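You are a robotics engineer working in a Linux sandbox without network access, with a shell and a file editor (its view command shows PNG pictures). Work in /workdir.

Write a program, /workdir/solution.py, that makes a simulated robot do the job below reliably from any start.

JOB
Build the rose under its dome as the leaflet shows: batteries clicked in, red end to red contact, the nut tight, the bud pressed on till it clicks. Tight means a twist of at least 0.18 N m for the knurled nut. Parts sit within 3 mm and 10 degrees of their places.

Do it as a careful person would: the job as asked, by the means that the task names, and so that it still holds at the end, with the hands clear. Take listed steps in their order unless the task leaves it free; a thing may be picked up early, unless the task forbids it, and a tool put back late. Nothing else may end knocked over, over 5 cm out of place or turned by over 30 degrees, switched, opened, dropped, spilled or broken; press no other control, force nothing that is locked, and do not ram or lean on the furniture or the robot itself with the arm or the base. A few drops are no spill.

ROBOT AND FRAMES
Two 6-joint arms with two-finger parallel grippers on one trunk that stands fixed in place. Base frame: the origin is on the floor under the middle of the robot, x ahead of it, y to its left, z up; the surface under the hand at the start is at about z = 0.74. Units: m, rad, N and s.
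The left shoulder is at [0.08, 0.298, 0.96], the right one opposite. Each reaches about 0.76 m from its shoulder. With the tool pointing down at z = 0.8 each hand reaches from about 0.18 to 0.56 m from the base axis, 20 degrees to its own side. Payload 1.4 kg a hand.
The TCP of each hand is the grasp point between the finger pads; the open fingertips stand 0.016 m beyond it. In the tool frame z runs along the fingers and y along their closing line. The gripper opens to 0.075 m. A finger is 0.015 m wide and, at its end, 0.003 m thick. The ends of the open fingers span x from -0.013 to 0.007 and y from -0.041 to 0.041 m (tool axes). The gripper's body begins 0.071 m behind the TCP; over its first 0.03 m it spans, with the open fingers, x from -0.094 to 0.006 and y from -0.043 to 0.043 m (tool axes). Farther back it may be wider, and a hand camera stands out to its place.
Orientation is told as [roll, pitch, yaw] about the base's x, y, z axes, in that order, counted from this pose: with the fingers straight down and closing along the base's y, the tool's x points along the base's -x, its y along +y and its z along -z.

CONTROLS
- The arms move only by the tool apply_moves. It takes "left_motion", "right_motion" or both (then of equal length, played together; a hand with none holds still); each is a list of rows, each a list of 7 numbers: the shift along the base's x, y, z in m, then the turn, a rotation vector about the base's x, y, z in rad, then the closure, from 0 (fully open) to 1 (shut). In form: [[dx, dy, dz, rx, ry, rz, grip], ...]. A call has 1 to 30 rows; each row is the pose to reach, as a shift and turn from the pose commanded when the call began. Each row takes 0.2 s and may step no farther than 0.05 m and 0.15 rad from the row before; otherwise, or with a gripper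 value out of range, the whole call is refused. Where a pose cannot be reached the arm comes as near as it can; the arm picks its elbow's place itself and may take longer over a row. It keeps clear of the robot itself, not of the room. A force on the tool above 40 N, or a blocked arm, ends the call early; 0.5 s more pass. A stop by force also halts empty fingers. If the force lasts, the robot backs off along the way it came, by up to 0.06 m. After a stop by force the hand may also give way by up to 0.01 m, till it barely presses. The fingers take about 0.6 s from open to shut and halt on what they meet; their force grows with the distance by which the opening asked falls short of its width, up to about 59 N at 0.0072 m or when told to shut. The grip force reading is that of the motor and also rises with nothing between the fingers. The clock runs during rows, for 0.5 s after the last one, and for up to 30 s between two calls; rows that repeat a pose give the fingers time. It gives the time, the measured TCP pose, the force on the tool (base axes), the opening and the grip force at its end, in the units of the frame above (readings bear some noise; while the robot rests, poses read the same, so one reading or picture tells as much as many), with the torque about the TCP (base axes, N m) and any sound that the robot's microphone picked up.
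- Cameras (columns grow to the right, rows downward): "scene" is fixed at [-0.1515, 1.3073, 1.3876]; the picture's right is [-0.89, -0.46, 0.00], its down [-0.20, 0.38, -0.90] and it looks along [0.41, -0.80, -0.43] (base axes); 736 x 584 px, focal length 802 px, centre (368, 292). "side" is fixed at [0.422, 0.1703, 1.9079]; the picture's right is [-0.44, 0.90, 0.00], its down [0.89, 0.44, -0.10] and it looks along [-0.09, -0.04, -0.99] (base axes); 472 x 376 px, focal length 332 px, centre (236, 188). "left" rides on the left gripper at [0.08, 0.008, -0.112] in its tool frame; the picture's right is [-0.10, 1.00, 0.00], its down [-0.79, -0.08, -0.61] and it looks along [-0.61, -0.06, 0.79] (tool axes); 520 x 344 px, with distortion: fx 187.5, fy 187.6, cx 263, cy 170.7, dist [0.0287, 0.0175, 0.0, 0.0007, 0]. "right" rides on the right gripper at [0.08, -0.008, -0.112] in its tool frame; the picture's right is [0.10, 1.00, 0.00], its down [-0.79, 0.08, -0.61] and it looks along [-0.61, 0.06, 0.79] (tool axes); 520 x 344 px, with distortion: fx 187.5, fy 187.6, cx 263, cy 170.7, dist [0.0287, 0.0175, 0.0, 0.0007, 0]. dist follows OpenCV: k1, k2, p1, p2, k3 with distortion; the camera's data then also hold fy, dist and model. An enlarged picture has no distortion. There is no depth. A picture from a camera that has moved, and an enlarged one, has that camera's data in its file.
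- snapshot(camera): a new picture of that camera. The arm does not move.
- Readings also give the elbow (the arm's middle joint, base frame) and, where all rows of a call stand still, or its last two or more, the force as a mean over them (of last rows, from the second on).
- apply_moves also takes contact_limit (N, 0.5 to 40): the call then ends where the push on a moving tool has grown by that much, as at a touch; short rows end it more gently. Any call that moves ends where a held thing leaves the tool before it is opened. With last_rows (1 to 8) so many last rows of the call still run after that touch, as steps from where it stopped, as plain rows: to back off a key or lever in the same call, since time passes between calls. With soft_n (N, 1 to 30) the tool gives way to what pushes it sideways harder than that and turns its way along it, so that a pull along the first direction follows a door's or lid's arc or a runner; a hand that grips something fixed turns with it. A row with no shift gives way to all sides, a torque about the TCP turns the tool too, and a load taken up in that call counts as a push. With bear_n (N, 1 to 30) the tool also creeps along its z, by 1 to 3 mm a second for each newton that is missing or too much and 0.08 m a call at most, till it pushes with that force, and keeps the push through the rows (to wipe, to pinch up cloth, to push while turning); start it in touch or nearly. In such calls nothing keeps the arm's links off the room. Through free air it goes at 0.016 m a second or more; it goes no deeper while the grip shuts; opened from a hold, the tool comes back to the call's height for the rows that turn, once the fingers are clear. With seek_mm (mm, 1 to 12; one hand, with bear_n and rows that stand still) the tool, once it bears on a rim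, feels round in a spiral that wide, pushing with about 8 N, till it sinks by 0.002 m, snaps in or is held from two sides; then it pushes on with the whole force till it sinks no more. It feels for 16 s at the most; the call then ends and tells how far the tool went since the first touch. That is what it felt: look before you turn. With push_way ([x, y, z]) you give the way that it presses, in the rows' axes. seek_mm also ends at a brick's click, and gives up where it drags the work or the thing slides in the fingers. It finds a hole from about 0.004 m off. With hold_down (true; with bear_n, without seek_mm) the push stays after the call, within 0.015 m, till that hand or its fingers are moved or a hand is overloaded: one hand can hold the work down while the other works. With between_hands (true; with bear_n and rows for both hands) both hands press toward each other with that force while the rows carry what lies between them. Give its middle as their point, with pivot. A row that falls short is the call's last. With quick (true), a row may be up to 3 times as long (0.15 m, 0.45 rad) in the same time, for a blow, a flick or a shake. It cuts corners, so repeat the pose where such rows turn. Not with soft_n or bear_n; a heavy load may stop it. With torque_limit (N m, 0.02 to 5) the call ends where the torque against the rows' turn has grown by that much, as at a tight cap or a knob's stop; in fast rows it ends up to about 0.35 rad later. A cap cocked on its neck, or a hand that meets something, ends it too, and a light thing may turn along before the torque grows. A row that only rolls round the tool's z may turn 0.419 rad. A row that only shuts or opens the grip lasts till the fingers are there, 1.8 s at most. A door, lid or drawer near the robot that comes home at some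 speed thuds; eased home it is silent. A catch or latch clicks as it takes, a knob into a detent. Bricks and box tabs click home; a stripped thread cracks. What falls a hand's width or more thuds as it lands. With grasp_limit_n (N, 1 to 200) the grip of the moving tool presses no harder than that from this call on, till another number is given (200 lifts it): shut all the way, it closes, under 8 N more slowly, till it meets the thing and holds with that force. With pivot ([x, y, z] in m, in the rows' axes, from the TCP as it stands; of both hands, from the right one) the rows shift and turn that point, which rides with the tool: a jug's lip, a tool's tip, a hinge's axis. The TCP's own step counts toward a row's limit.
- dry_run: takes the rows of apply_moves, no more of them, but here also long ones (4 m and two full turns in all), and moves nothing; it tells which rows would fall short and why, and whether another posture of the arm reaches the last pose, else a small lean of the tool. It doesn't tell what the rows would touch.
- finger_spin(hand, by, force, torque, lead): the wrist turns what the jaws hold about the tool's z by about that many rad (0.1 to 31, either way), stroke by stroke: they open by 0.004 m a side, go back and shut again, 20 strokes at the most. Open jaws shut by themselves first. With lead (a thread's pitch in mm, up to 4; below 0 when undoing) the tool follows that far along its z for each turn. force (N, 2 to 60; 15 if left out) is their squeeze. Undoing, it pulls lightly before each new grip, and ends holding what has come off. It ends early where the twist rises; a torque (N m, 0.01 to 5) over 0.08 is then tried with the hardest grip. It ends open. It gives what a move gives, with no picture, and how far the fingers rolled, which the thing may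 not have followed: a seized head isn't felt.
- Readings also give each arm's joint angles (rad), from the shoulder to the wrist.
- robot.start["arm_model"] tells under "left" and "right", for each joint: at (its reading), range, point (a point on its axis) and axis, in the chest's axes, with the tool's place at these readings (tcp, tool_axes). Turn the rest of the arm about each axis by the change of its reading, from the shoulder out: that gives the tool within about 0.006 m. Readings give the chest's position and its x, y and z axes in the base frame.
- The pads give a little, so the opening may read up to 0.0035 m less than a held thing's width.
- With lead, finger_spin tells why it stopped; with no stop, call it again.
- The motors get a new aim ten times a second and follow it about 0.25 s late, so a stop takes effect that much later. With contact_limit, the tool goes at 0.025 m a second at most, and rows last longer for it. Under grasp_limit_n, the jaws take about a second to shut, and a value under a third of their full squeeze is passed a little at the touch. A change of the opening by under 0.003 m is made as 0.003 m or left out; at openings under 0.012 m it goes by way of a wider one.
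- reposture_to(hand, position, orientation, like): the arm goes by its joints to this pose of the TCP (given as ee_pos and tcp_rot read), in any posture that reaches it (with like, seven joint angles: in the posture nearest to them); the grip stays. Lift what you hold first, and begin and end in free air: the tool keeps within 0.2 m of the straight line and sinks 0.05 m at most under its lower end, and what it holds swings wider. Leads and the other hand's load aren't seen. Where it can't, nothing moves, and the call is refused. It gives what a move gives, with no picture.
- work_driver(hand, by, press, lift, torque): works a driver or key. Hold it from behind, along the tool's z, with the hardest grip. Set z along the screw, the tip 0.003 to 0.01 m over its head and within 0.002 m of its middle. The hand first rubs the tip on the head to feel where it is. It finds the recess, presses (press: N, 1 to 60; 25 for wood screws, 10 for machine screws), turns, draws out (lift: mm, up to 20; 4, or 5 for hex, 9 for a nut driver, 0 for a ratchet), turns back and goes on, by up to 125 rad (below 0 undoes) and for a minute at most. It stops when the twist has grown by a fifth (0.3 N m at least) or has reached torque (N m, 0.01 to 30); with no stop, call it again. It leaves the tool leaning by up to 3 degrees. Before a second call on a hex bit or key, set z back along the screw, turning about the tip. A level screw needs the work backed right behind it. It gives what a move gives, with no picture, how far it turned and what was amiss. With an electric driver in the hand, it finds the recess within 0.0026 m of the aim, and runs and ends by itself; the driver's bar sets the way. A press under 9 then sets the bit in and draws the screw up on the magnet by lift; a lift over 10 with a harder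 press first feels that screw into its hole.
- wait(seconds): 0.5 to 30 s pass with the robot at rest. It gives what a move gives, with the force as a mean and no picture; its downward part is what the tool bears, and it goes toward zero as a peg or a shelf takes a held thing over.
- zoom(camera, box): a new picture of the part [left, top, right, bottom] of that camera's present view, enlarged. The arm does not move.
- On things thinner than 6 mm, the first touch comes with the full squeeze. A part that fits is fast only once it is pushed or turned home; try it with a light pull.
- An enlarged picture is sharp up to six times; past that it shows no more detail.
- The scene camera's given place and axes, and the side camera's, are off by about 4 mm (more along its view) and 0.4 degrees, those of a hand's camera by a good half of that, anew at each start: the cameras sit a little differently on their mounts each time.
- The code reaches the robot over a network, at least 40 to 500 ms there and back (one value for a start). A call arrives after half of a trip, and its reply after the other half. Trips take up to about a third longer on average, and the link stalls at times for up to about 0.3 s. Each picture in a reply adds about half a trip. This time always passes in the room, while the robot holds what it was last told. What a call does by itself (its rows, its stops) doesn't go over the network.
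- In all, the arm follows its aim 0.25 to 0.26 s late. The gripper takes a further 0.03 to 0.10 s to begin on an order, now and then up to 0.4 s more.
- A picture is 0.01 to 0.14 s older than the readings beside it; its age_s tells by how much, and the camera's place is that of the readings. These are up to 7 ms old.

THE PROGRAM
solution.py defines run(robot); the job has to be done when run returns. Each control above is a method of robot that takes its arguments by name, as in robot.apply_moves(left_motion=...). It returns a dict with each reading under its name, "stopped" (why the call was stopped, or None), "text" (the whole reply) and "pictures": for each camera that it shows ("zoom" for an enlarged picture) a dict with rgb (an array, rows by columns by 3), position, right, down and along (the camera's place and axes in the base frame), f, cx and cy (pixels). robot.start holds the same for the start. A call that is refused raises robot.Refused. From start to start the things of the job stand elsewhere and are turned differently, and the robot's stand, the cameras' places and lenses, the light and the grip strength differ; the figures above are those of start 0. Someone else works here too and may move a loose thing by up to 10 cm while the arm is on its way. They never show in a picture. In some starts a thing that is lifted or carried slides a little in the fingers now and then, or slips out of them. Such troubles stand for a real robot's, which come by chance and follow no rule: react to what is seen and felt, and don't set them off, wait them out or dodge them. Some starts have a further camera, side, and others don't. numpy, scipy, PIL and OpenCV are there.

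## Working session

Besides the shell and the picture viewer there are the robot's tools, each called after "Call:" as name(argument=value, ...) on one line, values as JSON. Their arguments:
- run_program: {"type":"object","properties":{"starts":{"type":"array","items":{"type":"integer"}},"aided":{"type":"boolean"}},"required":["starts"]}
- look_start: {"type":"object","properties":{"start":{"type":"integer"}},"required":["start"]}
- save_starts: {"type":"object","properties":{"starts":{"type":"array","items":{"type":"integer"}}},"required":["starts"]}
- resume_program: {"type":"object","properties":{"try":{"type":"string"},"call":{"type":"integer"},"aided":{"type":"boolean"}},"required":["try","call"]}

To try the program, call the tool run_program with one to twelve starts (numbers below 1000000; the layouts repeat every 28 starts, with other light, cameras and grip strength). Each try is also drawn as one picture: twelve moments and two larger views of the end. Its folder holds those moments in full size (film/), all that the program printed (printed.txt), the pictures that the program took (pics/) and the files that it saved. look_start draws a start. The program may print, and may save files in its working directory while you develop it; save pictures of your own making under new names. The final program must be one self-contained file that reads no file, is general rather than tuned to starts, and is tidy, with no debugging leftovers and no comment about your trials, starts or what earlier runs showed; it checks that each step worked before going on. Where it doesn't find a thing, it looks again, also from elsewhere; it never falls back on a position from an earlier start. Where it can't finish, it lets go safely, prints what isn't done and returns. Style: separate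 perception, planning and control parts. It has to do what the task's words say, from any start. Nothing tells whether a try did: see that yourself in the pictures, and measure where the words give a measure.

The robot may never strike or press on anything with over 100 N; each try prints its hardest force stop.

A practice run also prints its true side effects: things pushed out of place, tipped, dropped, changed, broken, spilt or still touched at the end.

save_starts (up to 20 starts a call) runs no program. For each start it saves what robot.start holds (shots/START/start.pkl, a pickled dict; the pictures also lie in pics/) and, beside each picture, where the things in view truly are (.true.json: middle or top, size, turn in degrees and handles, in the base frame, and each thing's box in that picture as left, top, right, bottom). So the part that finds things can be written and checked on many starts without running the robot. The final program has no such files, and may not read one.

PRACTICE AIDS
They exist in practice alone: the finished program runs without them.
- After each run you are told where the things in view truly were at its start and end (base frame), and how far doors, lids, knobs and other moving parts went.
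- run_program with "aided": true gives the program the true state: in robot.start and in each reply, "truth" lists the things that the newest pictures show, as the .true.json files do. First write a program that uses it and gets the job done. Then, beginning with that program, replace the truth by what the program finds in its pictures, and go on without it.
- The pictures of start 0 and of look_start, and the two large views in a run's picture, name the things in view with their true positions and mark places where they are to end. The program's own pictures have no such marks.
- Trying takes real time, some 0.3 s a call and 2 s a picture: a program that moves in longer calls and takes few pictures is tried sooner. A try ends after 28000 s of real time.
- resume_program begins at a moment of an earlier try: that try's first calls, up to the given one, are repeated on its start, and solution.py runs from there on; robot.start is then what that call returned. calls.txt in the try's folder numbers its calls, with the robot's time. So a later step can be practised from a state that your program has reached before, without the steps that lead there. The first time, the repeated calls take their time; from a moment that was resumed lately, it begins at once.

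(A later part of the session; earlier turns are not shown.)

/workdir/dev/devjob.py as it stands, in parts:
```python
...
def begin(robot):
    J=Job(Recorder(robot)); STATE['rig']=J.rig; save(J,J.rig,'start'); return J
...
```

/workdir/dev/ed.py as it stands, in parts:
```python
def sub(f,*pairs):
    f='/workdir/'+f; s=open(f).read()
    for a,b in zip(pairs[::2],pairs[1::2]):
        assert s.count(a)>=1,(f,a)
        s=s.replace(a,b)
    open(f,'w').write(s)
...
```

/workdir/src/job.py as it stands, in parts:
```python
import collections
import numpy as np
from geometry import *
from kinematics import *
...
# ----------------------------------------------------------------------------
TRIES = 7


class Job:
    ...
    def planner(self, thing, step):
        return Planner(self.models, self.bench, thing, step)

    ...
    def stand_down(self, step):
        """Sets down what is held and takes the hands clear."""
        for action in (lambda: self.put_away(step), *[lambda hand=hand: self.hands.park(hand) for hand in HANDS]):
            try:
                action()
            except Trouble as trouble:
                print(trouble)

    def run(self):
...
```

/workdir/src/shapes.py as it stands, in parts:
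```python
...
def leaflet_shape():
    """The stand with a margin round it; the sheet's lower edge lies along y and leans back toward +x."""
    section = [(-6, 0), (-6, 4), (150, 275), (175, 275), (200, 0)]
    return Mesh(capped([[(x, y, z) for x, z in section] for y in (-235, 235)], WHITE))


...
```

```bash
cd /workdir && cat src/planner.py
```

```text
from functools import lru_cache
import cv2
import numpy as np
from scipy.spatial.transform import Rotation
from geometry import *
from kinematics import *
from shapes import *
from collision import *
from grasps import *
from bench import *

# ----------------------------------------------------------------------------
# Choosing hands and grasps: straight to the seat, by way of the other hand, or by way of the table.
# ----------------------------------------------------------------------------
PARKED = np.array([-0.4, -0.55, 1.6, 1.3, np.pi / 2, 0])
LIFT = 0.035
SCANT = 0.03
HANDOVER_COST, STAGING_COST = 2.5, 4.0
OTHER = {"left": "right", "right": "left"}
MEETINGS = np.array([pose(place, matrix) for place in [(0.36, 0, 0.88), (0.42, 0.1, 0.88), (0.42, -0.1, 0.88), (0.4, 0, 0.97)]
                     for matrix in Rotation.random(1200, 0).as_matrix()])

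ATTITUDES = np.array([pose(matrix=matrix) for matrix in Rotation.random(120000, 1).as_matrix() if matrix[2, 2] < -0.2])


def strain(model, tools, slack=0.06):
    """How awkward each tool pose is for the arm; endless if it leaves the joints less than this slack."""
    joints = model.solve(tools)
    room = np.minimum(joints - JOINT_LOW, JOINT_HIGH - joints)
    room[..., 2] = np.minimum(room[..., 2], joints[..., 2] - FOREARM_BEND - 0.2)
    cost = 5 * (np.clip(0.4 - room, 0, None) ** 2).sum(-1) + 0.7 * (1 + tools[..., 2, 2])
    return np.where(model.slack(joints) > slack, cost, np.inf)


def cheapest(entries):
    """The best result among (lower bound, function) entries; each function gives something with a cost, or None."""
    best = None
    for bound, settle in sorted(entries, key=lambda entry: entry[0]):
        if bound >= (best.cost - 0.03 if best else np.inf):
            break
        result = settle()
        if result and (best is None or result.cost < best.cost):
            best = result
    return best


def lowest(bounds, settle, most):
    """As cheapest, for an array of bounds and a function of their index."""
    order = np.argsort(bounds, axis=None)[:most]
    return cheapest((bounds.flat[flat], lambda flat=flat: settle(*np.unravel_index(flat, bounds.shape))) for flat in order)


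class Move:
    """A hand's pose at a part, with the opening on the way in or out, and the height at which it lets go.

    If it has a shift, the hand drags the part by that.
    """

    shift = None

    def __init__(self, hand, grasp, part, opening, cost, release=0.0):
        self.hand, self.grasp, self.part, self.opening, self.cost, self.release = hand, grasp, part, opening, cost, release

    @property
    def tool(self):
        return self.part @ self.grasp.pose

    def dearer(self, extra):
        return Move(self.hand, self.grasp, self.part, self.opening, self.cost + extra, self.release)


class Choices:
    """The costs of these grasps on a part at any of these poses; bounds are by reach alone.

    The more slack is asked of the joints, the more room is asked round the hand.
    """

    def __init__(self, model, obstacles, parts, grasps, slack):
        self.model, self.obstacles, self.parts, self.grasps, self.slack = model, obstacles, parts, grasps, slack
        self.margin = 1.2 * MM if slack > SCANT else 0.0
        self.known = {}

    def reach(self, *ways):
        return np.max([strain(self.model, tools, self.slack) for tools in ways], 0)

    def tightness(self, tools, width):
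        """The cost of the least clearance at these poses."""
        balls = arm_balls(self.model, self.model.solve(np.array(tools)), width)
        room = table_room(balls).min() + 0.5 * MM
        for posture in balls:
            if not room > self.margin:
                return np.inf
            room = min(room, self.obstacles.room(posture, 4 * MM))
        return 0.2 * (4 - room / MM) if room > self.margin else np.inf

    def best(self, index):
        if index not in self.known:
            self.known[index] = cheapest(
                (bounds.min(), lambda rank=rank, bounds=bounds: lowest(bounds, lambda turn: self.settle(index, turn, rank), 6))
                for rank, bounds in enumerate(self.bounds[index].reshape(len(self.parts), -1).T))
        return self.known[index]

    @property
    def least(self):
        return self.bounds.reshape(len(self.grasps), -1).min(1)


def tips_over_table(tools, widths):
    """Whether the fingers and the palm stay over the table, for tool poses by grasp."""
    corners = np.vstack([finger_rings(0)[[0, 2, -1]].reshape(-1, 3) * MM, [(0.093, 0.013, -0.1), (0.007, 0.02, -0.062)]])
    heights = (tools[..., 2, [0, 2]] @ corners[:, [0, 2]].T - abs(tools[..., 2, 1:2]) * (corners[:, 1] + widths[:, None, None] / 2))
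    return heights.min(-1) + tools[..., 2, 3] > TABLE_HEIGHT + 0.9 * MM


class Picks(Choices):
    def __init__(self, model, obstacles, parts, grasps, slack):
        super().__init__(model, obstacles, parts, grasps, slack)
        tools = parts @ np.array([grasp.pose for grasp in grasps])[:, None]
        self.bounds = self.reach(tools, backed(tools, STANDOFF), shifted(tools, LIFT * UP / 2))
        self.bounds += np.array([grasp.cost + 1.5 * grasp.passes for grasp in grasps])[:, None]
        self.bounds[~tips_over_table(tools, np.array([grasp.openings[-1] for grasp in grasps]))] = np.inf

    def settle(self, index, turn, _):
        grasp, moves = self.grasps[index], []
        tool = self.parts[turn] @ grasp.pose
        shut = self.tightness([tool, shifted(tool, LIFT * UP / 2)], grasp.width + 2 * MM)
        for rank, opening in enumerate(grasp.openings if shut < np.inf else ()):
            if grasp.fits(opening):
                cost = max(shut, self.tightness([backed(tool, back) for back in (0, 0.015, STANDOFF)], opening)) + 0.25 * rank
                moves.append(Move(self.model.hand, grasp, self.parts[turn], opening, self.bounds[index, turn] + cost))
                if cost <= shut + 0.25 * (rank + 1):
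                    break
        return min((move for move in moves if move.cost < np.inf), key=lambda move: move.cost, default=None)


class Places(Choices):
    """The part comes straight down from the entry height and is let go at one of the release heights, each dearer by early."""

    def __init__(self, model, obstacles, parts, grasps, slack, entry, releases, early=0.3):
        super().__init__(model, obstacles, parts, grasps, slack)
        self.entry, self.releases = entry, releases
        tools = parts @ np.array([grasp.settled for grasp in grasps])[:, None]
        top = self.reach(shifted(tools, entry * UP)) / 2
        lowered = [shifted(tools, release * UP) for release in releases]
        self.bounds = np.stack([np.maximum(top, self.reach(low, backed(low, 0.03))) + early * rank
                                for rank, low in enumerate(lowered)], -1)
        self.bounds[~tips_over_table(tools, np.array([grasp.width for grasp in grasps])) & (releases[-1] < 5 * MM)] = np.inf

    def settle(self, index, turn, rank):
        grasp, release = self.grasps[index], self.releases[rank]
        tool = shifted(self.parts[turn] @ grasp.settled, release * UP)
        way, opening = [backed(tool, back) for back in (0, 0.012, 0.03)], grasp.width + 7 * MM
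        cost = self.tightness(way, opening)
        if cost > 0.1:
            opening = grasp.width + 3 * MM
            cost = self.tightness(way, opening) + 0.1
        if cost < np.inf:
            cost = max(cost, self.tightness([shifted(tool, share * (self.entry - release) * UP) for share in (0.1, 0.4, 1)],
                                            grasp.width))
        cost += self.bounds[index, turn, rank]
        return Move(self.model.hand, grasp, self.parts[turn], opening, cost, release) if cost < np.inf else None


@lru_cache(64)
def hand_surface(width):
    return Obstacles([hand_balls(width)[:, :3]])


class Planner:
    """Plans for one part and one step, on the bench as it is now."""

    def __init__(self, models, bench, thing, step):
        self.models, self.bench, self.thing, self.kind, self.step = models, bench, thing, thing.kind, step
        self.shapes = [other.shape for other in bench.things if other is not thing]
        self.obstacles = {hand: Obstacles.of(self.shapes, arm_balls(models[OTHER[hand]], PARKED, 0.04, fine=False)[:, :3])
                          for hand in HANDS}
        self.grasps = grasps_of(self.kind)
        self.seats = bench.of(BASE)[0].pose @ step.seat @ self.kind.turns
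        self.places = {hand: self.seating(hand, self.grasps, 0.1) for hand in HANDS}
        self.handovers = {}

    def seating(self, hand, grasps, slack):
        step = self.step
        places = Places(self.models[hand], self.obstacles[hand], self.seats, grasps, slack, step.entry, step.releases,
                        1.2 if step.clicks else 0.3)
        places.bounds[[not grasp.places for grasp in grasps]] = np.inf
        return places

    def seat(self, hand, held):
        """How this hand puts the part that it holds in its seat, or None."""
        return self.seating(hand, [held], SCANT).best(0)

    def meeting(self, giver, held, taken):
        """The part's pose at which the two hands can both hold it."""
        taker = OTHER[giver]
        giving, taking = MEETINGS @ held.settled, MEETINGS @ taken.pose
        bounds = strain(self.models[giver], giving) + strain(self.models[taker], taking)
        bounds += (strain(self.models[giver], backed(giving, 0.03)) + strain(self.models[taker], backed(taking, STANDOFF))) / 9

        def settle(index):
            balls = [arm_balls(self.models[hand], self.models[hand].solve(tool), 0.02, fine=False)
                     for hand, tool in ((giver, giving[index]), (taker, backed(taking[index], STANDOFF)))]
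            room = min(self.obstacles[giver].room(balls[0]), self.obstacles[taker].room(balls[1]), *map(table_room, balls),
                       Obstacles([balls[0][:, :3]]).room(balls[1]))
            return Move(taker, taken, MEETINGS[index], taken.openings[0], bounds[index] / 2) if room > 0.02 else None

        return lowest(bounds, settle, 25)

    def taking(self, giver, held, bounds, sequel, most):
        """The best grasp by which the other hand takes the part over; the sequel gives what it then does."""

        def settle(index):
            taken = self.grasps[index]
            between_hands = inverse(held.settled) @ taken.pose
            coming = moved(np.array([backed(between_hands, back) for back in (0, 0.02)]), hand_balls(round(taken.openings[0], 3)))
            room = hand_surface(round(held.width + 4 * MM, 3)).room(coming, 0.02).min()
            after = room > 6 * MM and taken.fits(taken.openings[0]) and sequel(index)
            meeting = after and self.meeting(giver, held, taken)
            return meeting and meeting.dearer(after.cost + taken.cost + 30 * (0.02 - room))

        return lowest(bounds + [grasp.cost + 0.4 for grasp in self.grasps], settle, most)

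    def handover(self, giver, held):
        """How the other hand takes the part over so that it can seat it, or None."""
        places, key = self.places[OTHER[giver]], (giver, held.settled.tobytes())
        if key not in self.handovers:
            bounds = np.where([grasp.passes or held.passes for grasp in self.grasps], places.least, np.inf)
            self.handovers[key] = self.taking(giver, held, bounds, places.best, 60)
        return self.handovers[key]

    def turn_over(self, giver, held):
        """As handover, by any grasp, or by one from which the part can be handed back for seating."""
        places = self.places[OTHER[giver]]
        return (self.taking(giver, held, places.least, places.best, 600)
                or self.taking(giver, held, np.where([grasp.passes for grasp in self.grasps], 4.0, np.inf),
                               lambda index: self.handover(OTHER[giver], self.grasps[index]), 20))

    def onward(self, hand):
        """For each grasp, a lower bound of what it costs to seat the part straight away, and by the other hand."""
        passing = self.places[OTHER[hand]].least[[grasp.passes for grasp in self.grasps]].min(initial=np.inf)
        return self.places[hand].least, np.array([np.inf if grasp.passes else HANDOVER_COST + 1 + passing
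                                                  for grasp in self.grasps])

    def picks(self, hand, parts, grasps):
        """The choices of picking the part up; those like one that has failed are dearer."""
        picks = Picks(self.models[hand], self.obstacles[hand], parts, grasps, 0.05)
        for failed in self.thing.failures:
            tools = parts @ np.array([grasp.pose for grasp in grasps])[:, None]
            picks.bounds += 0.8 * ((np.linalg.norm(tools[..., :3, 3] - failed[:3, 3], axis=-1) < 0.01)
                                   & ((tools[..., :3, :3] * failed[:3, :3]).sum((-1, -2)) > 2.85))
        return picks

    def pick(self, part, staging=True):
        """The best way to pick the part up from this pose, with all that follows counted in, or None."""
        entries = []
        for hand in HANDS:
            picks = self.picks(hand, part @ self.kind.turns, self.grasps)
            direct, passed = self.onward(hand)
            ways = [(direct, lambda index, hand=hand: self.places[hand].best(index), 0),
                    (passed, lambda index, hand=hand: self.handover(hand, self.grasps[index]), HANDOVER_COST)]
            if staging:
                ways.append((self.put_down_bounds(hand) + STAGING_COST + 2 * HANDOVER_COST * (self.kind is PETAL),
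                             None, STAGING_COST))
            for bounds, sequel, extra in ways:
                def settle(index, picks=picks, sequel=sequel, extra=extra, bounds=bounds):
                    move = picks.best(index)
                    if move and not sequel:
                        return move.dearer(bounds[index])
                    after = move and sequel(index)
                    return after and move.dearer(after.cost + extra)

                totals = picks.least + bounds
                entries += [(totals[index], lambda index=index, settle=settle: settle(index))
                            for index in np.argsort(totals)[:120] if totals[index] < np.inf]
        return cheapest(entries)

    def attitudes(self, hand, part, most):
        """Some orientations in which the fingertips get to the part's near side, with the palm over the table."""
        model, middle = self.models[hand], apply(part, self.kind.mesh.middle)
        tools = pose(middle + 0.016 * unit((model.chain.foot - middle) * (1, 1, 0)) + 3 * MM * UP) @ ATTITUDES @ pose(-TIP)
        tools = tools[strain(model, tools, 0.05) < np.inf]
        return tools[apply(tools, PALM.points)[..., 2].min(-1) > TABLE_HEIGHT + 2 * MM][:most, :3, :3]

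    def snatch(self, part):
        """The best makeshift way to pick the part up from this pose, or None."""
        moves = []
        for hand in HANDS:
            grasps = snatches(self.kind, part, self.attitudes(hand, part, 700))
            if grasps:
                picks = self.picks(hand, part[None], grasps)
                moves.append(lowest(picks.least, picks.best, 400))
        return min(filter(None, moves), key=lambda move: move.cost, default=None)

    def slides(self, part):
        """The shifts by which the part can slide over the table, those to roomy and near places first."""
        points, found = moved(part, padded(self.kind.mesh, 3 * MM, 0))[:, None], []
        middle, obstacles = apply(part, self.kind.mesh.middle), self.obstacles[HANDS[0]]
        for angle in np.arange(16) * np.pi / 8:
            allowed = (obstacles.room(points, 2 * MM) < 2 * MM).sum() + 1
            for step in range(1, 25):
                shift = 5 * MM * step * np.array([np.cos(angle), np.sin(angle), 0])
                rooms = obstacles.room(points + np.r_[shift, 0], 0.03)
                if (rooms < 2 * MM).sum() > allowed or cv2.pointPolygonTest(self.bench.corners, (middle + shift)[:2], True) < 0.04:
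                    break
                stretch = min(np.linalg.norm((middle + shift - model.chain.foot)[:2]) for model in self.models.values())
                found += [(max(stretch, 0.5) - 1.5 * rooms.min() + 0.3 * np.linalg.norm(shift), shift)] * (step % 4 == 0)
        return [shift for _, shift in sorted(found, key=lambda entry: entry[0])]

    def hold_down(self, part, holds, shift):
        """The best of each hand's holds for dragging the part by this shift, or None."""
        moves, parts = [], np.array([shifted(part, share * shift) for share in (0, 0.3, 0.6, 1)])
        for hand in filter(holds.get, HANDS):
            ways = self.picks(hand, parts, holds[hand])

            def settle(index):
                tools = parts @ ways.grasps[index].pose
                move = Move(hand, ways.grasps[index], part, 0.0, ways.bounds[index].max())
                move.cost, move.shift = move.cost + ways.tightness([*tools, backed(tools[0], STANDOFF)], 0.0), shift
                return move if move.cost < np.inf else None

            moves.append(lowest(ways.bounds.max(1), settle, 40))
        return min(filter(None, moves), key=lambda move: move.cost, default=None)

    def drag(self, part):
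        """How a hand drags a flat part over the table to where it can be picked up, or None."""
        if self.kind not in (PETAL, LEAF) or apply(part, self.kind.mesh.points)[:, 2].min() > TABLE_HEIGHT + 3 * MM:
            return None
        holds = {hand: holds_down(self.kind, part, self.attitudes(hand, part, 1000)) for hand in HANDS}
        moves = (self.hold_down(part, holds, shift) for shift in self.slides(part)[:30])
        return next((move for move in filter(None, moves)
                     if self.pick(shifted(part, move.shift)) or self.snatch(shifted(part, move.shift))), None)

    def confirm(self, move, part):
        """The same grasp on the part at this pose, if it can still be had, or None."""
        picks = Picks(self.models[move.hand], self.obstacles[move.hand], part[None], [move.grasp], SCANT)
        picks.bounds[:] = picks.reach(part[None] @ move.grasp.pose)
        return picks.best(0)

    def poke(self):
        """How a hand presses the part home with its fingertips, or None."""
        spots, grasps = pose(self.thing.top) @ COVER.turns, pokes(self.kind)
        ways = [Places(self.models[hand], self.obstacles[hand], spots, grasps, 0.06, LIFT, np.array([-2 * MM])) for hand in HANDS]
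        return cheapest((way.least[index], lambda way=way, index=index: way.best(index)) for way in ways for index in range(len(grasps)))

    def rest_poses(self, spots):
        rests = [shifted(rest, -apply(rest, self.kind.mesh.middle) * (1, 1, 0)) for rest in self.kind.rests]
        return np.array([pose(spot) @ at(yaw=yaw) @ rest for spot in spots for rest in rests
                         for yaw in (range(0, 360, 20) if abs(rest[2, 2]) < 0.99 else range(0, 90, 30))]).reshape(-1, 4, 4)

    def put_down_bounds(self, hand):
        """For each grasp, how well the hand could set the part down at rest before itself."""
        parts = self.rest_poses([(0.42, 0.05 * self.models[hand].chain.side, TABLE_HEIGHT)])
        parts = (parts[:, None] @ self.kind.turns[::max(1, len(self.kind.turns) // 12)]).reshape(-1, 4, 4)
        least = Places(self.models[hand], None, parts, self.grasps, 0.05, LIFT, np.array([2 * MM])).least
        return np.minimum(least, 3)

    def free_spots(self, count=10):
        """Bare places on the table, as wide apart and as roomy as may be."""
        spots = np.stack(np.meshgrid(np.arange(0.24, 0.6, 0.015), np.arange(-0.35, 0.35, 0.015), [TABLE_HEIGHT]), -1).reshape(-1, 3)
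        ground = np.vstack([surface(*shape)[::3] for shape in self.shapes]) * (1, 1, 0)
        room = cKDTree(ground).query(spots * (1, 1, 0))[0]
        room = np.minimum(room, [cv2.pointPolygonTest(self.bench.corners, spot[:2], True) - 0.01 for spot in spots])
        worth = np.minimum(room - self.kind.footprint, 0.04)
        worth = np.where(worth > 5 * MM, worth + 0.06 - 0.1 * np.linalg.norm(spots[:, :2] - (0.4, 0), axis=1), 0)
        chosen = []
        while len(chosen) < count and worth.max() > 0:
            chosen.append(spots[worth.argmax()])
            worth[np.linalg.norm(spots - chosen[-1], axis=1) < 0.06] = 0
        return chosen

    def downs(self, hand, held, parts):
        """The ways to set the held part down in these poses."""
        laid = (parts[:, None] @ self.kind.turns).reshape(-1, 4, 4)
        return Places(self.models[hand], self.obstacles[hand], laid, [held], SCANT, LIFT, np.array([2 * MM]))

    def put_away(self, hand, held, part):
        """How this hand gets rid of the part on a bare spot: at rest if it can, else as it is held; or None."""
        spots = self.free_spots()
        hanging = pose(matrix=part[:3, :3]) @ pose(-self.kind.mesh.middle)
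        hanging[2, 3] -= apply(hanging, self.kind.mesh.points)[:, 2].min()
        as_held = np.array([pose(spot + rise * MM * UP) @ at(yaw=yaw) @ hanging
                            for rise in (0, 6, 15) for spot in spots for yaw in range(0, 360, 30)])
        for parts in (self.rest_poses(spots), *np.split(as_held, 3)) if spots else ():
            downs = self.downs(hand, held, parts)
            move = lowest(downs.bounds[0, :, 0], lambda index: downs.settle(0, index, 0), 40)
            if move:
                return move
        return None

    def stage(self, hand, held):
        """How this hand sets the part down so that it can be seated from there, or None."""
        parts, turns = self.rest_poses(self.free_spots()), self.kind.turns
        if not len(parts):
            return None
        downs = self.downs(hand, held, parts)
        laid = downs.parts
        down_bounds = downs.bounds.reshape(len(parts), len(turns))
        onward = np.full(len(parts), np.inf)
        for taker in HANDS:
            costs = np.minimum(*self.onward(taker)) + [grasp.cost for grasp in self.grasps]
            chosen = [index for index in np.argsort(costs)[:4000 // len(turns) ** 2 + 12] if costs[index] < np.inf]
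            if chosen:
                picks = Picks(self.models[taker], None, laid, [self.grasps[index] for index in chosen], 0.15)
                costs = costs[chosen] - [self.grasps[index].cost for index in chosen]
                onward = np.minimum(onward, (picks.bounds + costs[:, None]).min(0).reshape(len(parts), -1).min(1))

        def settle(index):
            down = lowest(down_bounds[index], lambda turn: downs.settle(0, index * len(turns) + turn, 0), 5)
            after = down and self.pick(parts[index], staging=False)
            return after and down.dearer(after.cost)

        return lowest(down_bounds.min(1) + onward + 0.5, settle, 12)


def hardest_first(models, bench, steps):
    """Steps whose order is free, in the order that leaves the hands most room."""
    base, order = bench.of(BASE)[0], []

    def cost(step, before):
        trial = Bench()
        trial.things = [thing for thing in bench.things if thing.kind is not step.kind or thing.holder]
        trial.things += [Thing(other.kind, base.pose @ other.seat) for other in before if other is not step]
        places = Planner(models, trial, Thing(step.kind, np.eye(4)), step).places.values()
        return min((move.cost for way in places if (move := lowest(way.least, way.best, 60))), default=np.inf)

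    while len(steps) > 1:
        order.insert(0, min(steps, key=lambda step: cost(step, steps)))
        steps = [step for step in steps if step is not order[0]]
    return steps + order
```

```bash
cd /workdir && cat src/bench.py dev/devjob.py dev/runs.txt dev/sweep.sh
```

```text
import itertools
import cv2
import numpy as np
from geometry import *
from shapes import *
from fitting import *
from spotting import *

# ----------------------------------------------------------------------------
# What lies where on the bench.
# ----------------------------------------------------------------------------
BENCH_LOW, BENCH_HIGH = (0.14, -0.76), (0.88, 0.92)
ROUND, SLIGHT, ANY = [0], np.arange(-45, 46, 3) * DEG, np.arange(0, 180, 5) * DEG
# kind, its colours, the height at which they are looked for, the yaws to try
FLAT_THINGS = [(BASE, [BROWN, DARK, BRASS], 22, ROUND), (COVER, [GREEN], 4, ROUND), (TRAY, [RED], 12, ANY),
               (NEAR_BOARD, [WOOD], 12, SLIGHT), (FAR_BOARD, [WOOD], 12, SLIGHT), (CRADLE, [WOOD], 12, ANY)]
SMALL_PARTS = {RED: [BATTERY, PETAL, LARGE_RING, SMALL_RING], GREEN: [LEAF, CALYX], PINK: [BUD], BRASS: [NUT]}
PART_HEIGHTS = [4, 12, 22, 34]
UPRIGHT = [kind for kind, *_ in FLAT_THINGS] + [DOME]
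SURE = 0.66


class Thing:
    """Something on the bench, in a hand or on another thing; agreement is how well pictures bore its outline out.

    A part that is built in has a place: where it belongs in the base's frame, and may have been heard to click.
    The failures are the tool poses at which picking it up has not worked.
    """

    place, clicked, failures = np.eye(4), False, ()

    def __init__(self, kind, transform, agreement=1.0):
        self.kind, self.holder, self.local, self.agreement = kind, None, transform, agreement

    @property
    def pose(self):
        return self.local if self.holder is None else self.holder.pose @ self.local

    @pose.setter
    def pose(self, transform):
        self.local = transform if self.holder is None else inverse(self.holder.pose) @ transform

    def put_on(self, holder, transform):
        self.holder = holder
        self.pose = transform

    @property
    def shape(self):
        return self.kind.mesh, self.pose

    @property
    def points(self):
        return apply(self.pose, self.kind.mesh.points)

    @property
    def middle(self):
        return apply(self.pose, self.kind.mesh.middle)

    @property
    def top(self):
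        points = self.points
        return points[points[:, 2] > points[:, 2].max() - 2 * MM].mean(0) * (1, 1, 0) + points[:, 2].max() * UP


def upright_link(transform):
    return Link(transform, spread([10 * MM, 10 * MM, 0.2 * MM], [1e-3, 1e-3, 10 * DEG]))


class Bench:
    """The table top and the things found on it."""

    def __init__(self):
        self.things, self.corners = [], None

    def of(self, kind):
        return [thing for thing in self.things if thing.kind is kind]

    def lacks(self, kind):
        return len(self.of(kind)) < kind.count

    def scenery(self, spot, *without):
        """The shapes that may hide, or show behind, something at this spot."""
        return [thing.shape for thing in self.things if thing not in without
                and np.linalg.norm(thing.middle - spot) < thing.kind.mesh.radius + 0.15]

    def free_cells(self, chart, kinds):
        """The cells over the table that nothing of these kinds covers."""
        free = chart.under(self.corners)
        for thing in self.things:
            if thing.kind in kinds:
                free &= ~chart.under(thing.points, 16 * MM if thing.kind is TRAY else 4 * MM)
        return free

    def find_table(self, chart):
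        bare = cv2.morphologyEx(np.uint8(chart.shares([TABLE], [0]) > 0.5), cv2.MORPH_OPEN, np.ones((3, 3), np.uint8))
        _, labels, sizes, _ = cv2.connectedComponentsWithStats(bare)
        cells = chart.grid[labels == 1 + sizes[1:, cv2.CC_STAT_AREA].argmax()]
        self.corners = cv2.convexHull(np.float32(cells[:, :2]))[:, 0]

    def find_leaflet(self, features, views):
        """The leaning plane that holds most of the picture features, and the white stretch of it."""
        features = features[(features[:, 2] > TABLE_HEIGHT + 0.03) & (abs(features[:, 1]) < 0.65)]
        planes = np.array([at(yaw=yaw, pitch=30) for yaw in range(-60, 61)])
        depths = planes[:, :3, 0] @ (features - TABLE_HEIGHT * UP).T
        counts = (abs(depths[:, :, None] - depths[:, None]) < 4 * MM).sum(2)
        if counts.max(initial=0) >= 10:
            index, point = np.unravel_index(counts.argmax(), counts.shape)
            heading = at(yaw=index - 60)
            edge = pose(TABLE_HEIGHT * UP) @ heading @ pose([depths[index, point] / np.cos(30 * DEG), 0, 0])
            along = np.arange(-1, 1, 5 * MM)
            sheet_points = np.stack(np.meshgrid([0], along, np.arange(0.01, 0.29, 0.01)), -1)[:, 0]
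            white = votes(views, apply(edge @ at(pitch=30), sheet_points))[..., WHITE].mean(1)
            middle = along[np.convolve(white, np.ones(86), "same").argmax()]
            self.things.append(Thing(LEAFLET, edge @ pose([0, middle, 0])))

    def find_flat_things(self, chart):
        """Gives the pose of the table that these things stand on, against where it should be."""
        found = []
        for kind, colours, height, yaws in FLAT_THINGS:
            if self.lacks(kind):
                shares = chart.shares(colours, [height]) * self.free_cells(chart, [thing.kind for thing in self.things])
                transform, score = chart.footprint(kind, shares, yaws)
                if score > 0.3:
                    found.append(Thing(kind, transform))
                    self.things.append(found[-1])
        if not found:
            return np.eye(4)
        boards = self.of(NEAR_BOARD) + self.of(FAR_BOARD)
        for board, transform in zip(boards, sorted((board.pose for board in boards), key=lambda pose: pose[0, 3])):
            board.pose = transform
        centre = pose([0.45, 0, TABLE_HEIGHT])
        table = Link(centre, spread([1e-5, 1e-5, 5 * MM], [0.01, 0.01, 1e-5]))
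        chains = {thing: [table, upright_link(inverse(centre) @ thing.pose)] for thing in found}
        Fit([(view, thing.kind.mesh, links) for thing, links in chains.items()
             for view in best_views(chart.views, thing.middle, thing.kind.mesh.radius / 2, 7)],
            lambda view: view.robot).solve([9 * MM, 5 * MM, 2.5 * MM, 1.5 * MM])
        for thing, links in chains.items():
            thing.pose = centre @ links[1].pose
        return table.pose @ inverse(centre)

    def find_tall_things(self, chart):
        """The dome is told by its knob, and the stem by its top."""
        for kind, heights, foot in ((DOME, [174], 0), (STEM, [60, 90], 3)):
            if self.lacks(kind):
                shares = np.mean([chart.shares([kind.colour], [height]) for height in heights], 0)
                spot, share = chart.peak(cv2.GaussianBlur(shares, (0, 0), 0.7) * self.free_cells(chart, [LEAFLET, BASE, COVER]))
                top = spot + heights[-1] * MM * UP
                views = best_views(chart.views, top, 0.03, 7)
                links = [upright_link(pose(spot + foot * MM * UP))]
                fit = Fit([(view, kind.mesh, links) for view in views], lambda view: self.scenery(spot) + view.robot)
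                if share > 0.2 and fit.solve([5 * MM, 2.5 * MM, 1.5 * MM]).agreement(links[0])[0] > 0.2:
                    self.things.append(Thing(kind, links[0].pose))

    def identify(self, spot, kinds, views):
        """The thing of one of these kinds that suits this spot best, or None."""
        scenery = self.scenery(spot)
        views = best_views(views, spot + 15 * MM * UP, 0.04, 6, scenery)
        guesses = {kind: likely_poses(kind, spot, views, scenery) for kind in kinds if len(views) >= 2}
        tried = []
        for count in (3, 10):
            for kind, poses in guesses.items():
                for guess in itertools.islice(poses, count):
                    transform, agreement = fit_part(kind, guess, views, scenery)
                    agreement -= 40 * max(0, hovering(kind, transform, scenery) - 2.5 * MM)
                    agreement -= 0.04 * min(kind.unrest(transform), 2.5)
                    tried.append(Thing(kind, grounded(kind, transform), agreement))
            tried.sort(key=lambda thing: -thing.agreement)
            if not tried or tried[0].agreement > SURE:
                break
            guesses = {thing.kind: guesses[thing.kind] for thing in tried[:5]}
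        tried and print(spot[:2], [(t.kind.name, round(float(t.agreement), 2)) for t in tried[:5]])  # dev
        return tried[0] if tried and tried[0].agreement > 0.42 else None

    def drop_unseen(self, views, low, high):
        """Fits the loose things on a stretch of the bench again, and strikes off those that the views do not bear out."""
        for thing in [thing for thing in self.things if thing.holder is None and thing.kind is not LEAFLET
                      and ((thing.middle[:2] > low) & (thing.middle[:2] < high)).all()]:
            scenery = self.scenery(thing.middle, thing)
            shown = best_views(views, thing.middle, min(thing.kind.mesh.radius, 0.04), 6, scenery)
            if len(shown) >= 2:
                links = [upright_link(thing.pose) if thing.kind in UPRIGHT else free_link(thing.kind, thing.pose, 3 * MM, 8 * DEG)]
                fit = Fit([(view, thing.kind.mesh, links) for view in shown], lambda view: scenery + view.robot)
                agreement = fit.solve([4 * MM, 2.5 * MM, 1.5 * MM]).agreement(links[0])[0]
                print("refit", thing.kind.name, round(agreement, 2))  # dev
                if agreement > (0.25 if thing.kind is DOME else 0.42):
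                    thing.pose = links[0].pose
                else:
                    self.things.remove(thing)

    def find_small_parts(self, chart):
        for colour, kinds in SMALL_PARTS.items():
            shares = cv2.GaussianBlur(chart.shares([colour], PART_HEIGHTS), (0, 0), 1)
            untried = np.ones(shares.shape, bool)
            while any(map(self.lacks, kinds)):
                rest = shares * self.free_cells(chart, [LEAFLET, BASE, COVER, TRAY, STEM, *kinds])
                spot, share = chart.peak(rest * untried * (cv2.blur(rest, (3, 3)) > 0.75 * rest))
                if share < 0.3:
                    break
                untried &= ~chart.under(spot[None], 16 * MM)
                thing = self.identify(spot, list(filter(self.lacks, kinds)), chart.views)
                self.things += [thing] if thing else []
            for doubtful in [thing for thing in self.things if thing.kind in kinds and thing.agreement < SURE]:
                self.things.remove(doubtful)
                spot = np.r_[doubtful.middle[:2], TABLE_HEIGHT]
                self.things.append(self.identify(spot, list(filter(self.lacks, kinds)), chart.views) or doubtful)
"""dev: notes with overlays, checkpoints"""
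from draw import *
import job
from job import *
STATE={'rig':None,'n':0,'dir':'.'}
os.makedirs('looks',exist_ok=True) if os.getcwd().startswith('/workdir/runs') else None
def fmt(x):
    if isinstance(x,np.ndarray) and x.shape==(6,): return dfmt(x)
    if isinstance(x,np.ndarray): return str((x*1e3).round(1))
    if isinstance(x,(float,np.floating)): return '%.1f'%(x*1e3) if abs(x)<.3 else '%.1f'%x
    return str(x)
def dfmt(d): return '[%.1f %.1f %.1f %.0fdeg]'%(*d[:3]*1e3,np.linalg.norm(d[3:])/DEG)
def show(look,title):
    ims=[]
    for v in {s[0]:0 for s in look.fit.sightings}:
        out=[o for o in look.fit.outlines if o.view is v]; k=480/v.size[0]
        im=cv2.resize(v.rgb[:,:,::-1],None,fx=k,fy=k,interpolation=cv2.INTER_AREA); im=(255*(im/255.)**0.7).astype(np.uint8)
        for o in out:
            for p,m in zip(v.pixels(apply(o.placement(),o.points))[::2],o.matched[::2]): cv2.circle(im,tuple(np.round(((p+.5)*k-.5)*8).astype(int)),5,(255,255,0) if m>.5 else (255,0,255),-1,cv2.LINE_AA,3)
        im=np.ascontiguousarray(im[::-1,::-1] if v.camera in HANDS else im[30:-30]); cv2.putText(im,title,(3,14),0,.45,(0,0,0),3); cv2.putText(im,title,(3,14),0,.45,(255,255,255),1); ims.append(im)
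    for i,im in enumerate(ims): cv2.imwrite(f"{STATE['dir']}/looks/{STATE['rig'].robot.n:04d}_{STATE['n']:03d}_{i}.jpg",im)
    STATE['n']+=1
def note(*words):
    rig=STATE['rig']; out=[]; look=None
    for w in words:
        if isinstance(w,Look): look=w
        elif isinstance(w,Thing) and look: L=look.links[w]; out.append(f'{w.kind.name} {look.agreement(w):.2f} d{dfmt(difference(L.pose@pose(w.kind.mesh.middle),L.expected@pose(w.kind.mesh.middle)))}')
        else: out.append(fmt(w))
    if look: out.append('/'.join(v.camera[:2] for v in {s[0]:0 for s in look.fit.sightings}))
    if look: show(look,f'{rig.robot.n} '+' '.join(o.split(' d[')[0] for o in out))
    line=f"[{rig.robot.n}] "+' '.join(out)
    with open(STATE['dir']+'/notes.txt','a') as f: f.write(' '.join(line.split())+'\n')
def save(obj,rig,name):
    robot=rig.robot; rig.robot=None; pickle.dump(obj,open(f"{STATE['dir']}/ck_{robot.n:04d}_{name}.pkl",'wb')); rig.robot=robot
def checkpoint(J,step):
    note('=====',step.name,'t=%.0f'%getattr(J.rig.robot,'t',0)); save(J,J.rig,step.name.replace(' ',''))
import bench as B
B.print=lambda *a:note(*[str(x) for x in a]) if STATE['rig'] else None
for m in list(sys.modules.values()):
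    if '/workdir/src' in str(getattr(m,'__file__','')): m.note=note; m.checkpoint=checkpoint
def restore(run,call): return pickle.load(open(glob.glob(f'{path_of(run)}/ck_{call:04d}_*')[0],'rb'))
def begin(robot):
    J=Job(Recorder(robot)); STATE['rig']=J.rig; save(J,J.rig,'start'); return J
def resume(robot,run,call):
    J=restore(run,call); J.rig.robot=Recorder(robot,call); STATE['rig']=J.rig; return J
def offline():
    os.makedirs('/workdir/tmp/off/looks',exist_ok=True); STATE['dir']='/workdir/tmp/off'; open('/workdir/tmp/off/notes.txt','w')
    for f in glob.glob('/workdir/tmp/off/looks/*')+glob.glob('/workdir/tmp/off/ck*'): os.remove(f)
def again(run,call):
    """offline: the state at a checkpoint, with the recorded replies to come"""
    J=restore(run,call); J.rig.robot=Replay(run,call); STATE['rig']=J.rig; offline(); return J
011_start0 011_start1 024_start2 012_start3 024_start4 025_start5 025_start6 012_start7 012_start8 026_start9 026_start10 012_start11 027_start13 012_start14 012_start15 027_start16 027_start17 027_start18 028_start19 028_start20 028_start21 028_start22 029_start23 029_start24 029_start25 029_start26
#!/bin/bash
cd /workdir/dev; export OMP_NUM_THREADS=1
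L="${@:-$(cat runs.txt)}"
echo $L | tr ' ' '\n' | xargs -P2 -I{} sh -c 'timeout 900 python3 fake.py {} > ../tmp/fake/{}.out 2>&1'
for r in $L; do grep -v "stands under" ../tmp/fake/$r.out | grep -v 'Not done' | uniq | tail -4 | cut -c1-120; done
```

```bash
cd /workdir && cat dev/ed.py && cat dev/harness.py | head -80
```

```text
def sub(f,*pairs):
    f='/workdir/'+f; s=open(f).read()
    for a,b in zip(pairs[::2],pairs[1::2]):
        assert s.count(a)>=1,(f,a)
        s=s.replace(a,b)
    open(f,'w').write(s)
def cut(f,a,b,new=''):
    """replace from a up to (not including) b"""
    f='/workdir/'+f; s=open(f).read(); i=s.index(a); j=s.index(b,i+1) if b else len(s); open(f,'w').write(s[:i]+new+s[j:])
"""dev: record and replay"""
import sys; sys.path.insert(0,'/workdir/src')
import pickle,time,os,glob,cv2,traceback
import numpy as np
np.set_printoptions(precision=4,suppress=True,linewidth=200)
import copyreg,shapes,colours
copyreg.pickle(shapes.Kind,lambda k:k.name.upper().replace(' ','_'))
copyreg.pickle(colours.Palette,lambda p:(colours.Palette,(p.tint,)))
def strip(r): return {k:({c:{a:b for a,b in p.items() if a!='rgb'} for c,p in v.items()} if k=='pictures' else v) for k,v in r.items()}
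class Recorder:
    def __init__(s,robot,first=0):
        s.r=robot; s.start=robot.start; s.Refused=robot.Refused; s.n=first; s.t=0; s.f=open('replies.pkl','wb'); pickle.dump((first,'start',{},strip(robot.start)),s.f)
    def __getattr__(s,name):
        if name.startswith('__'): raise AttributeError(name)
        def call(**kw):
            try: r=getattr(s.r,name)(**kw)
            except s.Refused as e:
                s.n+=1; pickle.dump((s.n,name,kw,{'refused':str(e)}),s.f); s.f.flush(); raise
            s.n+=1; s.t=r.get('t',s.t); pickle.dump((s.n,name,kw,strip(r)),s.f); s.f.flush(); return r
        return call
def records(run):
    out=[]
    with open(f'{run}/replies.pkl','rb') as f:
        while True:
            try: out.append(pickle.load(f))
            except EOFError: return out
def path_of(run): return run if run.startswith('/') else sorted(glob.glob(f'/workdir/runs/{run}*'))[-1]
def picture_files(run,log):
    calls=[n for n,name,kw,r in log[1:] if r.get('pictures')]
    files=sorted((f for f in glob.glob(run+'/pics/*.png') if not os.path.basename(f).startswith('000_')),key=lambda f:int(os.path.basename(f).split('_')[0]))
    if len(files)!=len(calls): print('pictures',len(files),'calls',len(calls))
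    return dict(zip(calls[::-1],files[::-1]))
class End(BaseException): pass
class Replay:
    class Refused(Exception): pass
    def __init__(s,run,after=None):
        s.t=0; s.run=path_of(run); s.log=records(s.run); s.files=picture_files(s.run,s.log); s.i=0 if after is None else after-s.log[0][0]; s.n=s.log[s.i][0]; s.start=s.full(s.log[s.i]); s.base=s.log[0][0]
    def full(s,rec):
        n,name,kw,r=rec
        for c,p in (r.get('pictures') or {}).items():
            f=s.files.get(n,f'{s.run}/pics/000_{c}.png')
            if os.path.exists(f): r={**r,'pictures':{**r['pictures'],c:{**p,'rgb':cv2.imread(f)[:,:,::-1].copy()}}}
        return r
    def __getattr__(s,name):
        if name.startswith('__'): raise AttributeError(name)
        def call(**kw):
            s.i+=1
            if s.i>=len(s.log): raise End('end of record')
            rec=s.log[s.i]; s.n=rec[0]
            if rec[1]!=name or rec[2].get('camera')!=kw.get('camera'): raise End(f'call {rec[0]}: recorded {rec[1]} {rec[2].get("camera")}, asked {name} {kw.get("camera")}')
            if 'refused' in rec[3]: raise s.Refused(rec[3]['refused'])
            return s.full(rec)
        return call
```

```bash
cd /workdir/dev && python3 - <<'E'
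from ed import *
sub('src/shapes.py','[(-6, 0), (-6, 4), (150, 275), (175, 275), (200, 0)]','[(-2, 0), (-2, 4), (150, 275), (175, 275), (200, 0)]','(-235, 235)','(-218, 218)')
sub('src/planner.py','for step in range(1, 25):','for step in range(1, 13):')
sub('src/job.py','TRIES = 7\n','TRIES = 7\nSETBACKS = (Trouble, ArithmeticError, LookupError, ValueError, cv2.error)\n','import collections\n','import collections\nimport cv2\n',
'''            except Trouble as trouble:
                print(trouble)''','''            except SETBACKS as trouble:
                print(trouble)''',
'''            except Trouble as trouble:
                print(f"{step.name}: {trouble}")
''','''            except SETBACKS as trouble:
                print(f"{step.name}: {trouble}")
                isinstance(trouble, Trouble) or print(__import__("traceback").format_exc())  # dev
''')
E
cat > /workdir/solution.py <<'E'
import sys; sys.path.insert(0,'/workdir/dev')
from devjob import *
def run(robot):
    begin(robot).run()
E
cp /workdir/solution.py /workdir/dev/full.py
cd /workdir/dev; timeout 500 ./sweep.sh 025_start6 011_start0 011_start1 024_start2 024_start4 012_start7
```

```text
025_start6 51s robot 586s
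011_start0 23s robot 529s
011_start1 28s robot 588s
024_start2 31s robot 498s
024_start4 30s robot 497s
012_start7 34s robot 596s
```

Call:
run_program(starts=[28,29,30,31])

```text
start 28: the program ran to its end; ended at 348 s after 269 calls; force stops 0; side effects: none; picture: runs/031_start28/film.png
truly, at the start (base frame, m): dome base middle [0.435, 0.11, 0.767], turned -95.0 degrees; battery cover middle [0.331, -0.187, 0.747], turned 110.0 degrees; rose stem middle [0.445, 0.286, 0.799], turned -89.0 degrees; rose leaf middle [0.224, 0.495, 0.745], turned -115.0 degrees; rose leaf middle [0.272, 0.208, 0.745], turned 107.0 degrees; rose leaf middle [0.27, 0.378, 0.755], turned -164.0 degrees; rose calyx middle [0.313, 0.496, 0.761], turned -114.0 degrees; outer petal middle [0.62, 0.534, 0.744], turned 78.0 degrees; outer petal middle [0.391, 0.445, 0.744], turned -83.0 degrees; outer petal middle [0.612, 0.494, 0.744], turned -141.0 degrees; outer petal middle [0.291, 0.068, 0.744], turned 89.0 degrees; large petal ring middle [0.289, 0.586, 0.76], turned 100.0 degrees; small petal ring middle [0.564, 0.14, 0.757], turned -157.0 degrees; clear dome middle [0.51, -0.219, 0.831], turned -50.0 degrees; battery middle [0.546, 0.022, 0.747], turned -74.0 degrees; battery middle [0.505, -0.085, 0.747], turned 146.0 degrees
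truly, at the end (base frame, m): dome base middle [0.435, 0.109, 0.767], turned -95.0 degrees; battery cover middle [0.331, -0.187, 0.747], turned 110.0 degrees; rose stem middle [0.445, 0.286, 0.799], turned -89.0 degrees; rose leaf middle [0.224, 0.495, 0.745], turned -115.0 degrees; rose leaf middle [0.272, 0.208, 0.745], turned 107.0 degrees; rose leaf middle [0.27, 0.378, 0.755], turned -164.0 degrees; rose calyx middle [0.313, 0.496, 0.761], turned -114.0 degrees; outer petal middle [0.62, 0.534, 0.744], turned 78.0 degrees; outer petal middle [0.391, 0.445, 0.744], turned -83.0 degrees; outer petal middle [0.612, 0.494, 0.744], turned -141.0 degrees; outer petal middle [0.291, 0.068, 0.744], turned 89.0 degrees; large petal ring middle [0.289, 0.586, 0.76], turned 100.0 degrees; small petal ring middle [0.564, 0.14, 0.757], turned -157.0 degrees; clear dome middle [0.51, -0.219, 0.831], turned -50.0 degrees; battery middle [0.463, 0.107, 0.761], turned -95.0 degrees; battery middle [0.406, 0.112, 0.761], turned -96.0 degrees
front battery: it does not click
front battery: it does not click
front battery: it does not click
front battery: it does not click
front battery: it does not click
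front battery: it does not click
front battery: it does not click
Not done: front battery, cover, nut, stem, front leaf, left leaf, right leaf, calyx, right petal, back petal, left petal, front petal, large ring, small ring, bud, dome

start 29: the program ran to its end; ended at 1745 s after 1027 calls; force stops 0; side effects: none; picture: runs/031_start29/film.png
truly, at the start (base frame, m): dome base middle [0.536, -0.24, 0.767], turned 99.0 degrees; battery cover middle [0.339, -0.417, 0.747], turned 130.0 degrees; rose stem middle [0.505, 0.059, 0.799], turned -91.0 degrees; rose leaf middle [0.559, 0.35, 0.745], turned 17.0 degrees; rose leaf middle [0.507, -0.107, 0.745], turned -84.0 degrees; rose leaf middle [0.334, 0.078, 0.757], turned -168.0 degrees; rose calyx middle [0.3, -0.045, 0.75], turned -114.0 degrees; outer petal middle [0.59, 0.303, 0.76], turned -81.0 degrees; outer petal middle [0.678, 0.138, 0.744], turned 167.0 degrees; outer petal middle [0.453, 0.265, 0.744], turned 11.0 degrees; outer petal middle [0.628, -0.08, 0.744], turned 121.0 degrees; large petal ring middle [0.595, 0.223, 0.776], turned 100.0 degrees; small petal ring middle [0.574, 0.147, 0.773], turned 111.0 degrees; clear dome middle [0.501, -0.412, 0.831], turned 179.0 degrees; battery middle [0.323, -0.185, 0.747], turned -93.0 degrees; battery middle [0.422, -0.277, 0.747], turned -79.0 degrees
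truly, at the end (base frame, m): dome base middle [0.537, -0.24, 0.767], turned 99.0 degrees; battery cover middle [0.537, -0.24, 0.777], turned -27.0 degrees; rose stem middle [0.537, -0.24, 0.826], turned -81.0 degrees; rose leaf middle [0.534, -0.219, 0.833], turned 99.0 degrees; rose leaf middle [0.558, -0.237, 0.805], turned 9.0 degrees; rose leaf middle [0.54, -0.261, 0.819], turned -81.0 degrees; rose calyx middle [0.537, -0.24, 0.845], turned -171.0 degrees; outer petal middle [0.565, -0.236, 0.869], turned 9.0 degrees; outer petal middle [0.509, -0.244, 0.869], turned -171.0 degrees; outer petal middle [0.541, -0.268, 0.869], turned -81.0 degrees; outer petal middle [0.533, -0.212, 0.869], turned 99.0 degrees; large petal ring middle [0.537, -0.24, 0.875], turned -62.0 degrees; small petal ring middle [0.538, -0.24, 0.882], turned 54.0 degrees; clear dome middle [0.535, -0.241, 0.861], turned 146.0 degrees; battery middle [0.508, -0.244, 0.761], turned 98.0 degrees; battery middle [0.565, -0.235, 0.761], turned 99.0 degrees
back petal: stopped in row 4 (left hand): the held thing left the tool; the commanded pose is now the measured one
back petal: the petal is not where it was
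dome: it is not in its seat
The rose stands under its dome.

start 30: the program ran to its end; ended at 1001 s after 681 calls; force stops 0; side effects: none; picture: runs/031_start30/film.png
truly, at the start (base frame, m): dome base middle [0.461, -0.224, 0.767], turned -85.0 degrees; battery cover middle [0.395, -0.491, 0.747], turned 11.0 degrees; rose stem middle [0.488, -0.065, 0.799], turned -90.0 degrees; rose leaf middle [0.295, 0.12, 0.75], turned -45.0 degrees; rose leaf middle [0.327, -0.245, 0.745], turned -153.0 degrees; rose leaf middle [0.297, -0.142, 0.745], turned -113.0 degrees; rose calyx middle [0.358, -0.035, 0.761], turned 80.0 degrees; outer petal middle [0.445, 0.133, 0.751], turned 3.0 degrees; outer petal middle [0.538, -0.116, 0.744], turned 6.0 degrees; outer petal middle [0.62, 0.167, 0.744], turned 25.0 degrees; outer petal middle [0.468, 0.267, 0.744], turned -143.0 degrees; large petal ring middle [0.662, 0.05, 0.76], turned -166.0 degrees; small petal ring middle [0.274, 0.204, 0.757], turned -85.0 degrees; clear dome middle [0.58, -0.509, 0.831], turned 139.0 degrees; battery middle [0.607, -0.21, 0.747], turned 106.0 degrees; battery middle [0.508, -0.344, 0.747], turned -39.0 degrees
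truly, at the end (base frame, m): dome base middle [0.462, -0.223, 0.767], turned -85.0 degrees; battery cover middle [0.461, -0.223, 0.777], turned -135.0 degrees; rose stem middle [0.461, -0.223, 0.826], turned -85.0 degrees; rose leaf middle [0.44, -0.225, 0.805], turned -175.0 degrees; rose leaf middle [0.463, -0.245, 0.833], turned -85.0 degrees; rose leaf middle [0.459, -0.201, 0.819], turned 95.0 degrees; rose calyx middle [0.461, -0.223, 0.845], turned 95.0 degrees; outer petal middle [0.463, -0.251, 0.869], turned -85.0 degrees; outer petal middle [0.489, -0.222, 0.869], turned 5.0 degrees; outer petal middle [0.433, -0.225, 0.869], turned -175.0 degrees; outer petal middle [0.458, -0.195, 0.869], turned 95.0 degrees; large petal ring middle [0.461, -0.223, 0.875], turned 136.0 degrees; small petal ring middle [0.46, -0.223, 0.882], turned -100.0 degrees; clear dome middle [0.463, -0.224, 0.861], turned 165.0 degrees; battery middle [0.433, -0.225, 0.761], turned -85.0 degrees; battery middle [0.491, -0.22, 0.761], turned -85.0 degrees
The rose stands under its dome.

start 31: the program ran to its end; ended at 1176 s after 1220 calls; force stops 0; side effects: none; picture: runs/031_start31/film.png
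truly, at the start (base frame, m): dome base middle [0.598, -0.074, 0.767], turned 26.0 degrees; battery cover middle [0.438, -0.398, 0.747], turned 121.0 degrees; rose stem middle [0.538, 0.085, 0.799], turned -90.0 degrees; rose leaf middle [0.374, 0.003, 0.745], turned -7.0 degrees; rose leaf middle [0.344, 0.051, 0.745], turned -27.0 degrees; rose leaf middle [0.439, 0.207, 0.757], turned -83.0 degrees; rose calyx middle [0.449, 0.088, 0.761], turned -126.0 degrees; outer petal middle [0.625, 0.436, 0.744], turned -61.0 degrees; outer petal middle [0.491, 0.421, 0.744], turned -147.0 degrees; outer petal middle [0.661, 0.225, 0.744], turned -70.0 degrees; outer petal middle [0.717, 0.041, 0.744], turned 139.0 degrees; large petal ring middle [0.719, 0.283, 0.76], turned 57.0 degrees; small petal ring middle [0.386, 0.377, 0.757], turned -147.0 degrees; clear dome middle [0.602, -0.335, 0.831], turned 95.0 degrees; battery middle [0.327, -0.069, 0.747], turned 91.0 degrees; battery middle [0.323, -0.344, 0.747], turned -75.0 degrees
truly, at the end (base frame, m): dome base middle [0.598, -0.074, 0.767], turned 26.0 degrees; battery cover middle [0.598, -0.074, 0.777], turned -122.0 degrees; rose stem middle [0.538, 0.085, 0.799], turned -90.0 degrees; rose leaf middle [0.374, 0.003, 0.745], turned -7.0 degrees; rose leaf middle [0.344, 0.051, 0.745], turned -27.0 degrees; rose leaf middle [0.439, 0.207, 0.757], turned -83.0 degrees; rose calyx middle [0.449, 0.088, 0.761], turned -126.0 degrees; outer petal middle [0.625, 0.436, 0.744], turned -61.0 degrees; outer petal middle [0.491, 0.421, 0.744], turned -147.0 degrees; outer petal middle [0.661, 0.225, 0.744], turned -70.0 degrees; outer petal middle [0.717, 0.041, 0.744], turned 139.0 degrees; large petal ring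 middle [0.719, 0.283, 0.76], turned 57.0 degrees; small petal ring middle [0.386, 0.377, 0.757], turned -147.0 degrees; clear dome middle [0.602, -0.335, 0.831], turned 95.0 degrees; battery middle [0.585, -0.048, 0.761], turned 26.0 degrees; battery middle [0.61, -0.1, 0.761], turned 26.0 degrees
cover: stopped in row 17 (right hand): the held thing left the tool; the commanded pose is now the measured one
cover: the cover is not where it was
cover: the cover is not to be found
cover: the cover is not to be found
cover: the cover is not to be found
cover: the cover is not to be found
cover: the cover is not to be found
Not done: cover, nut, stem, front leaf, left leaf, right leaf, calyx, right petal, back petal, left petal, front petal, large ring, small ring, bud, dome
```

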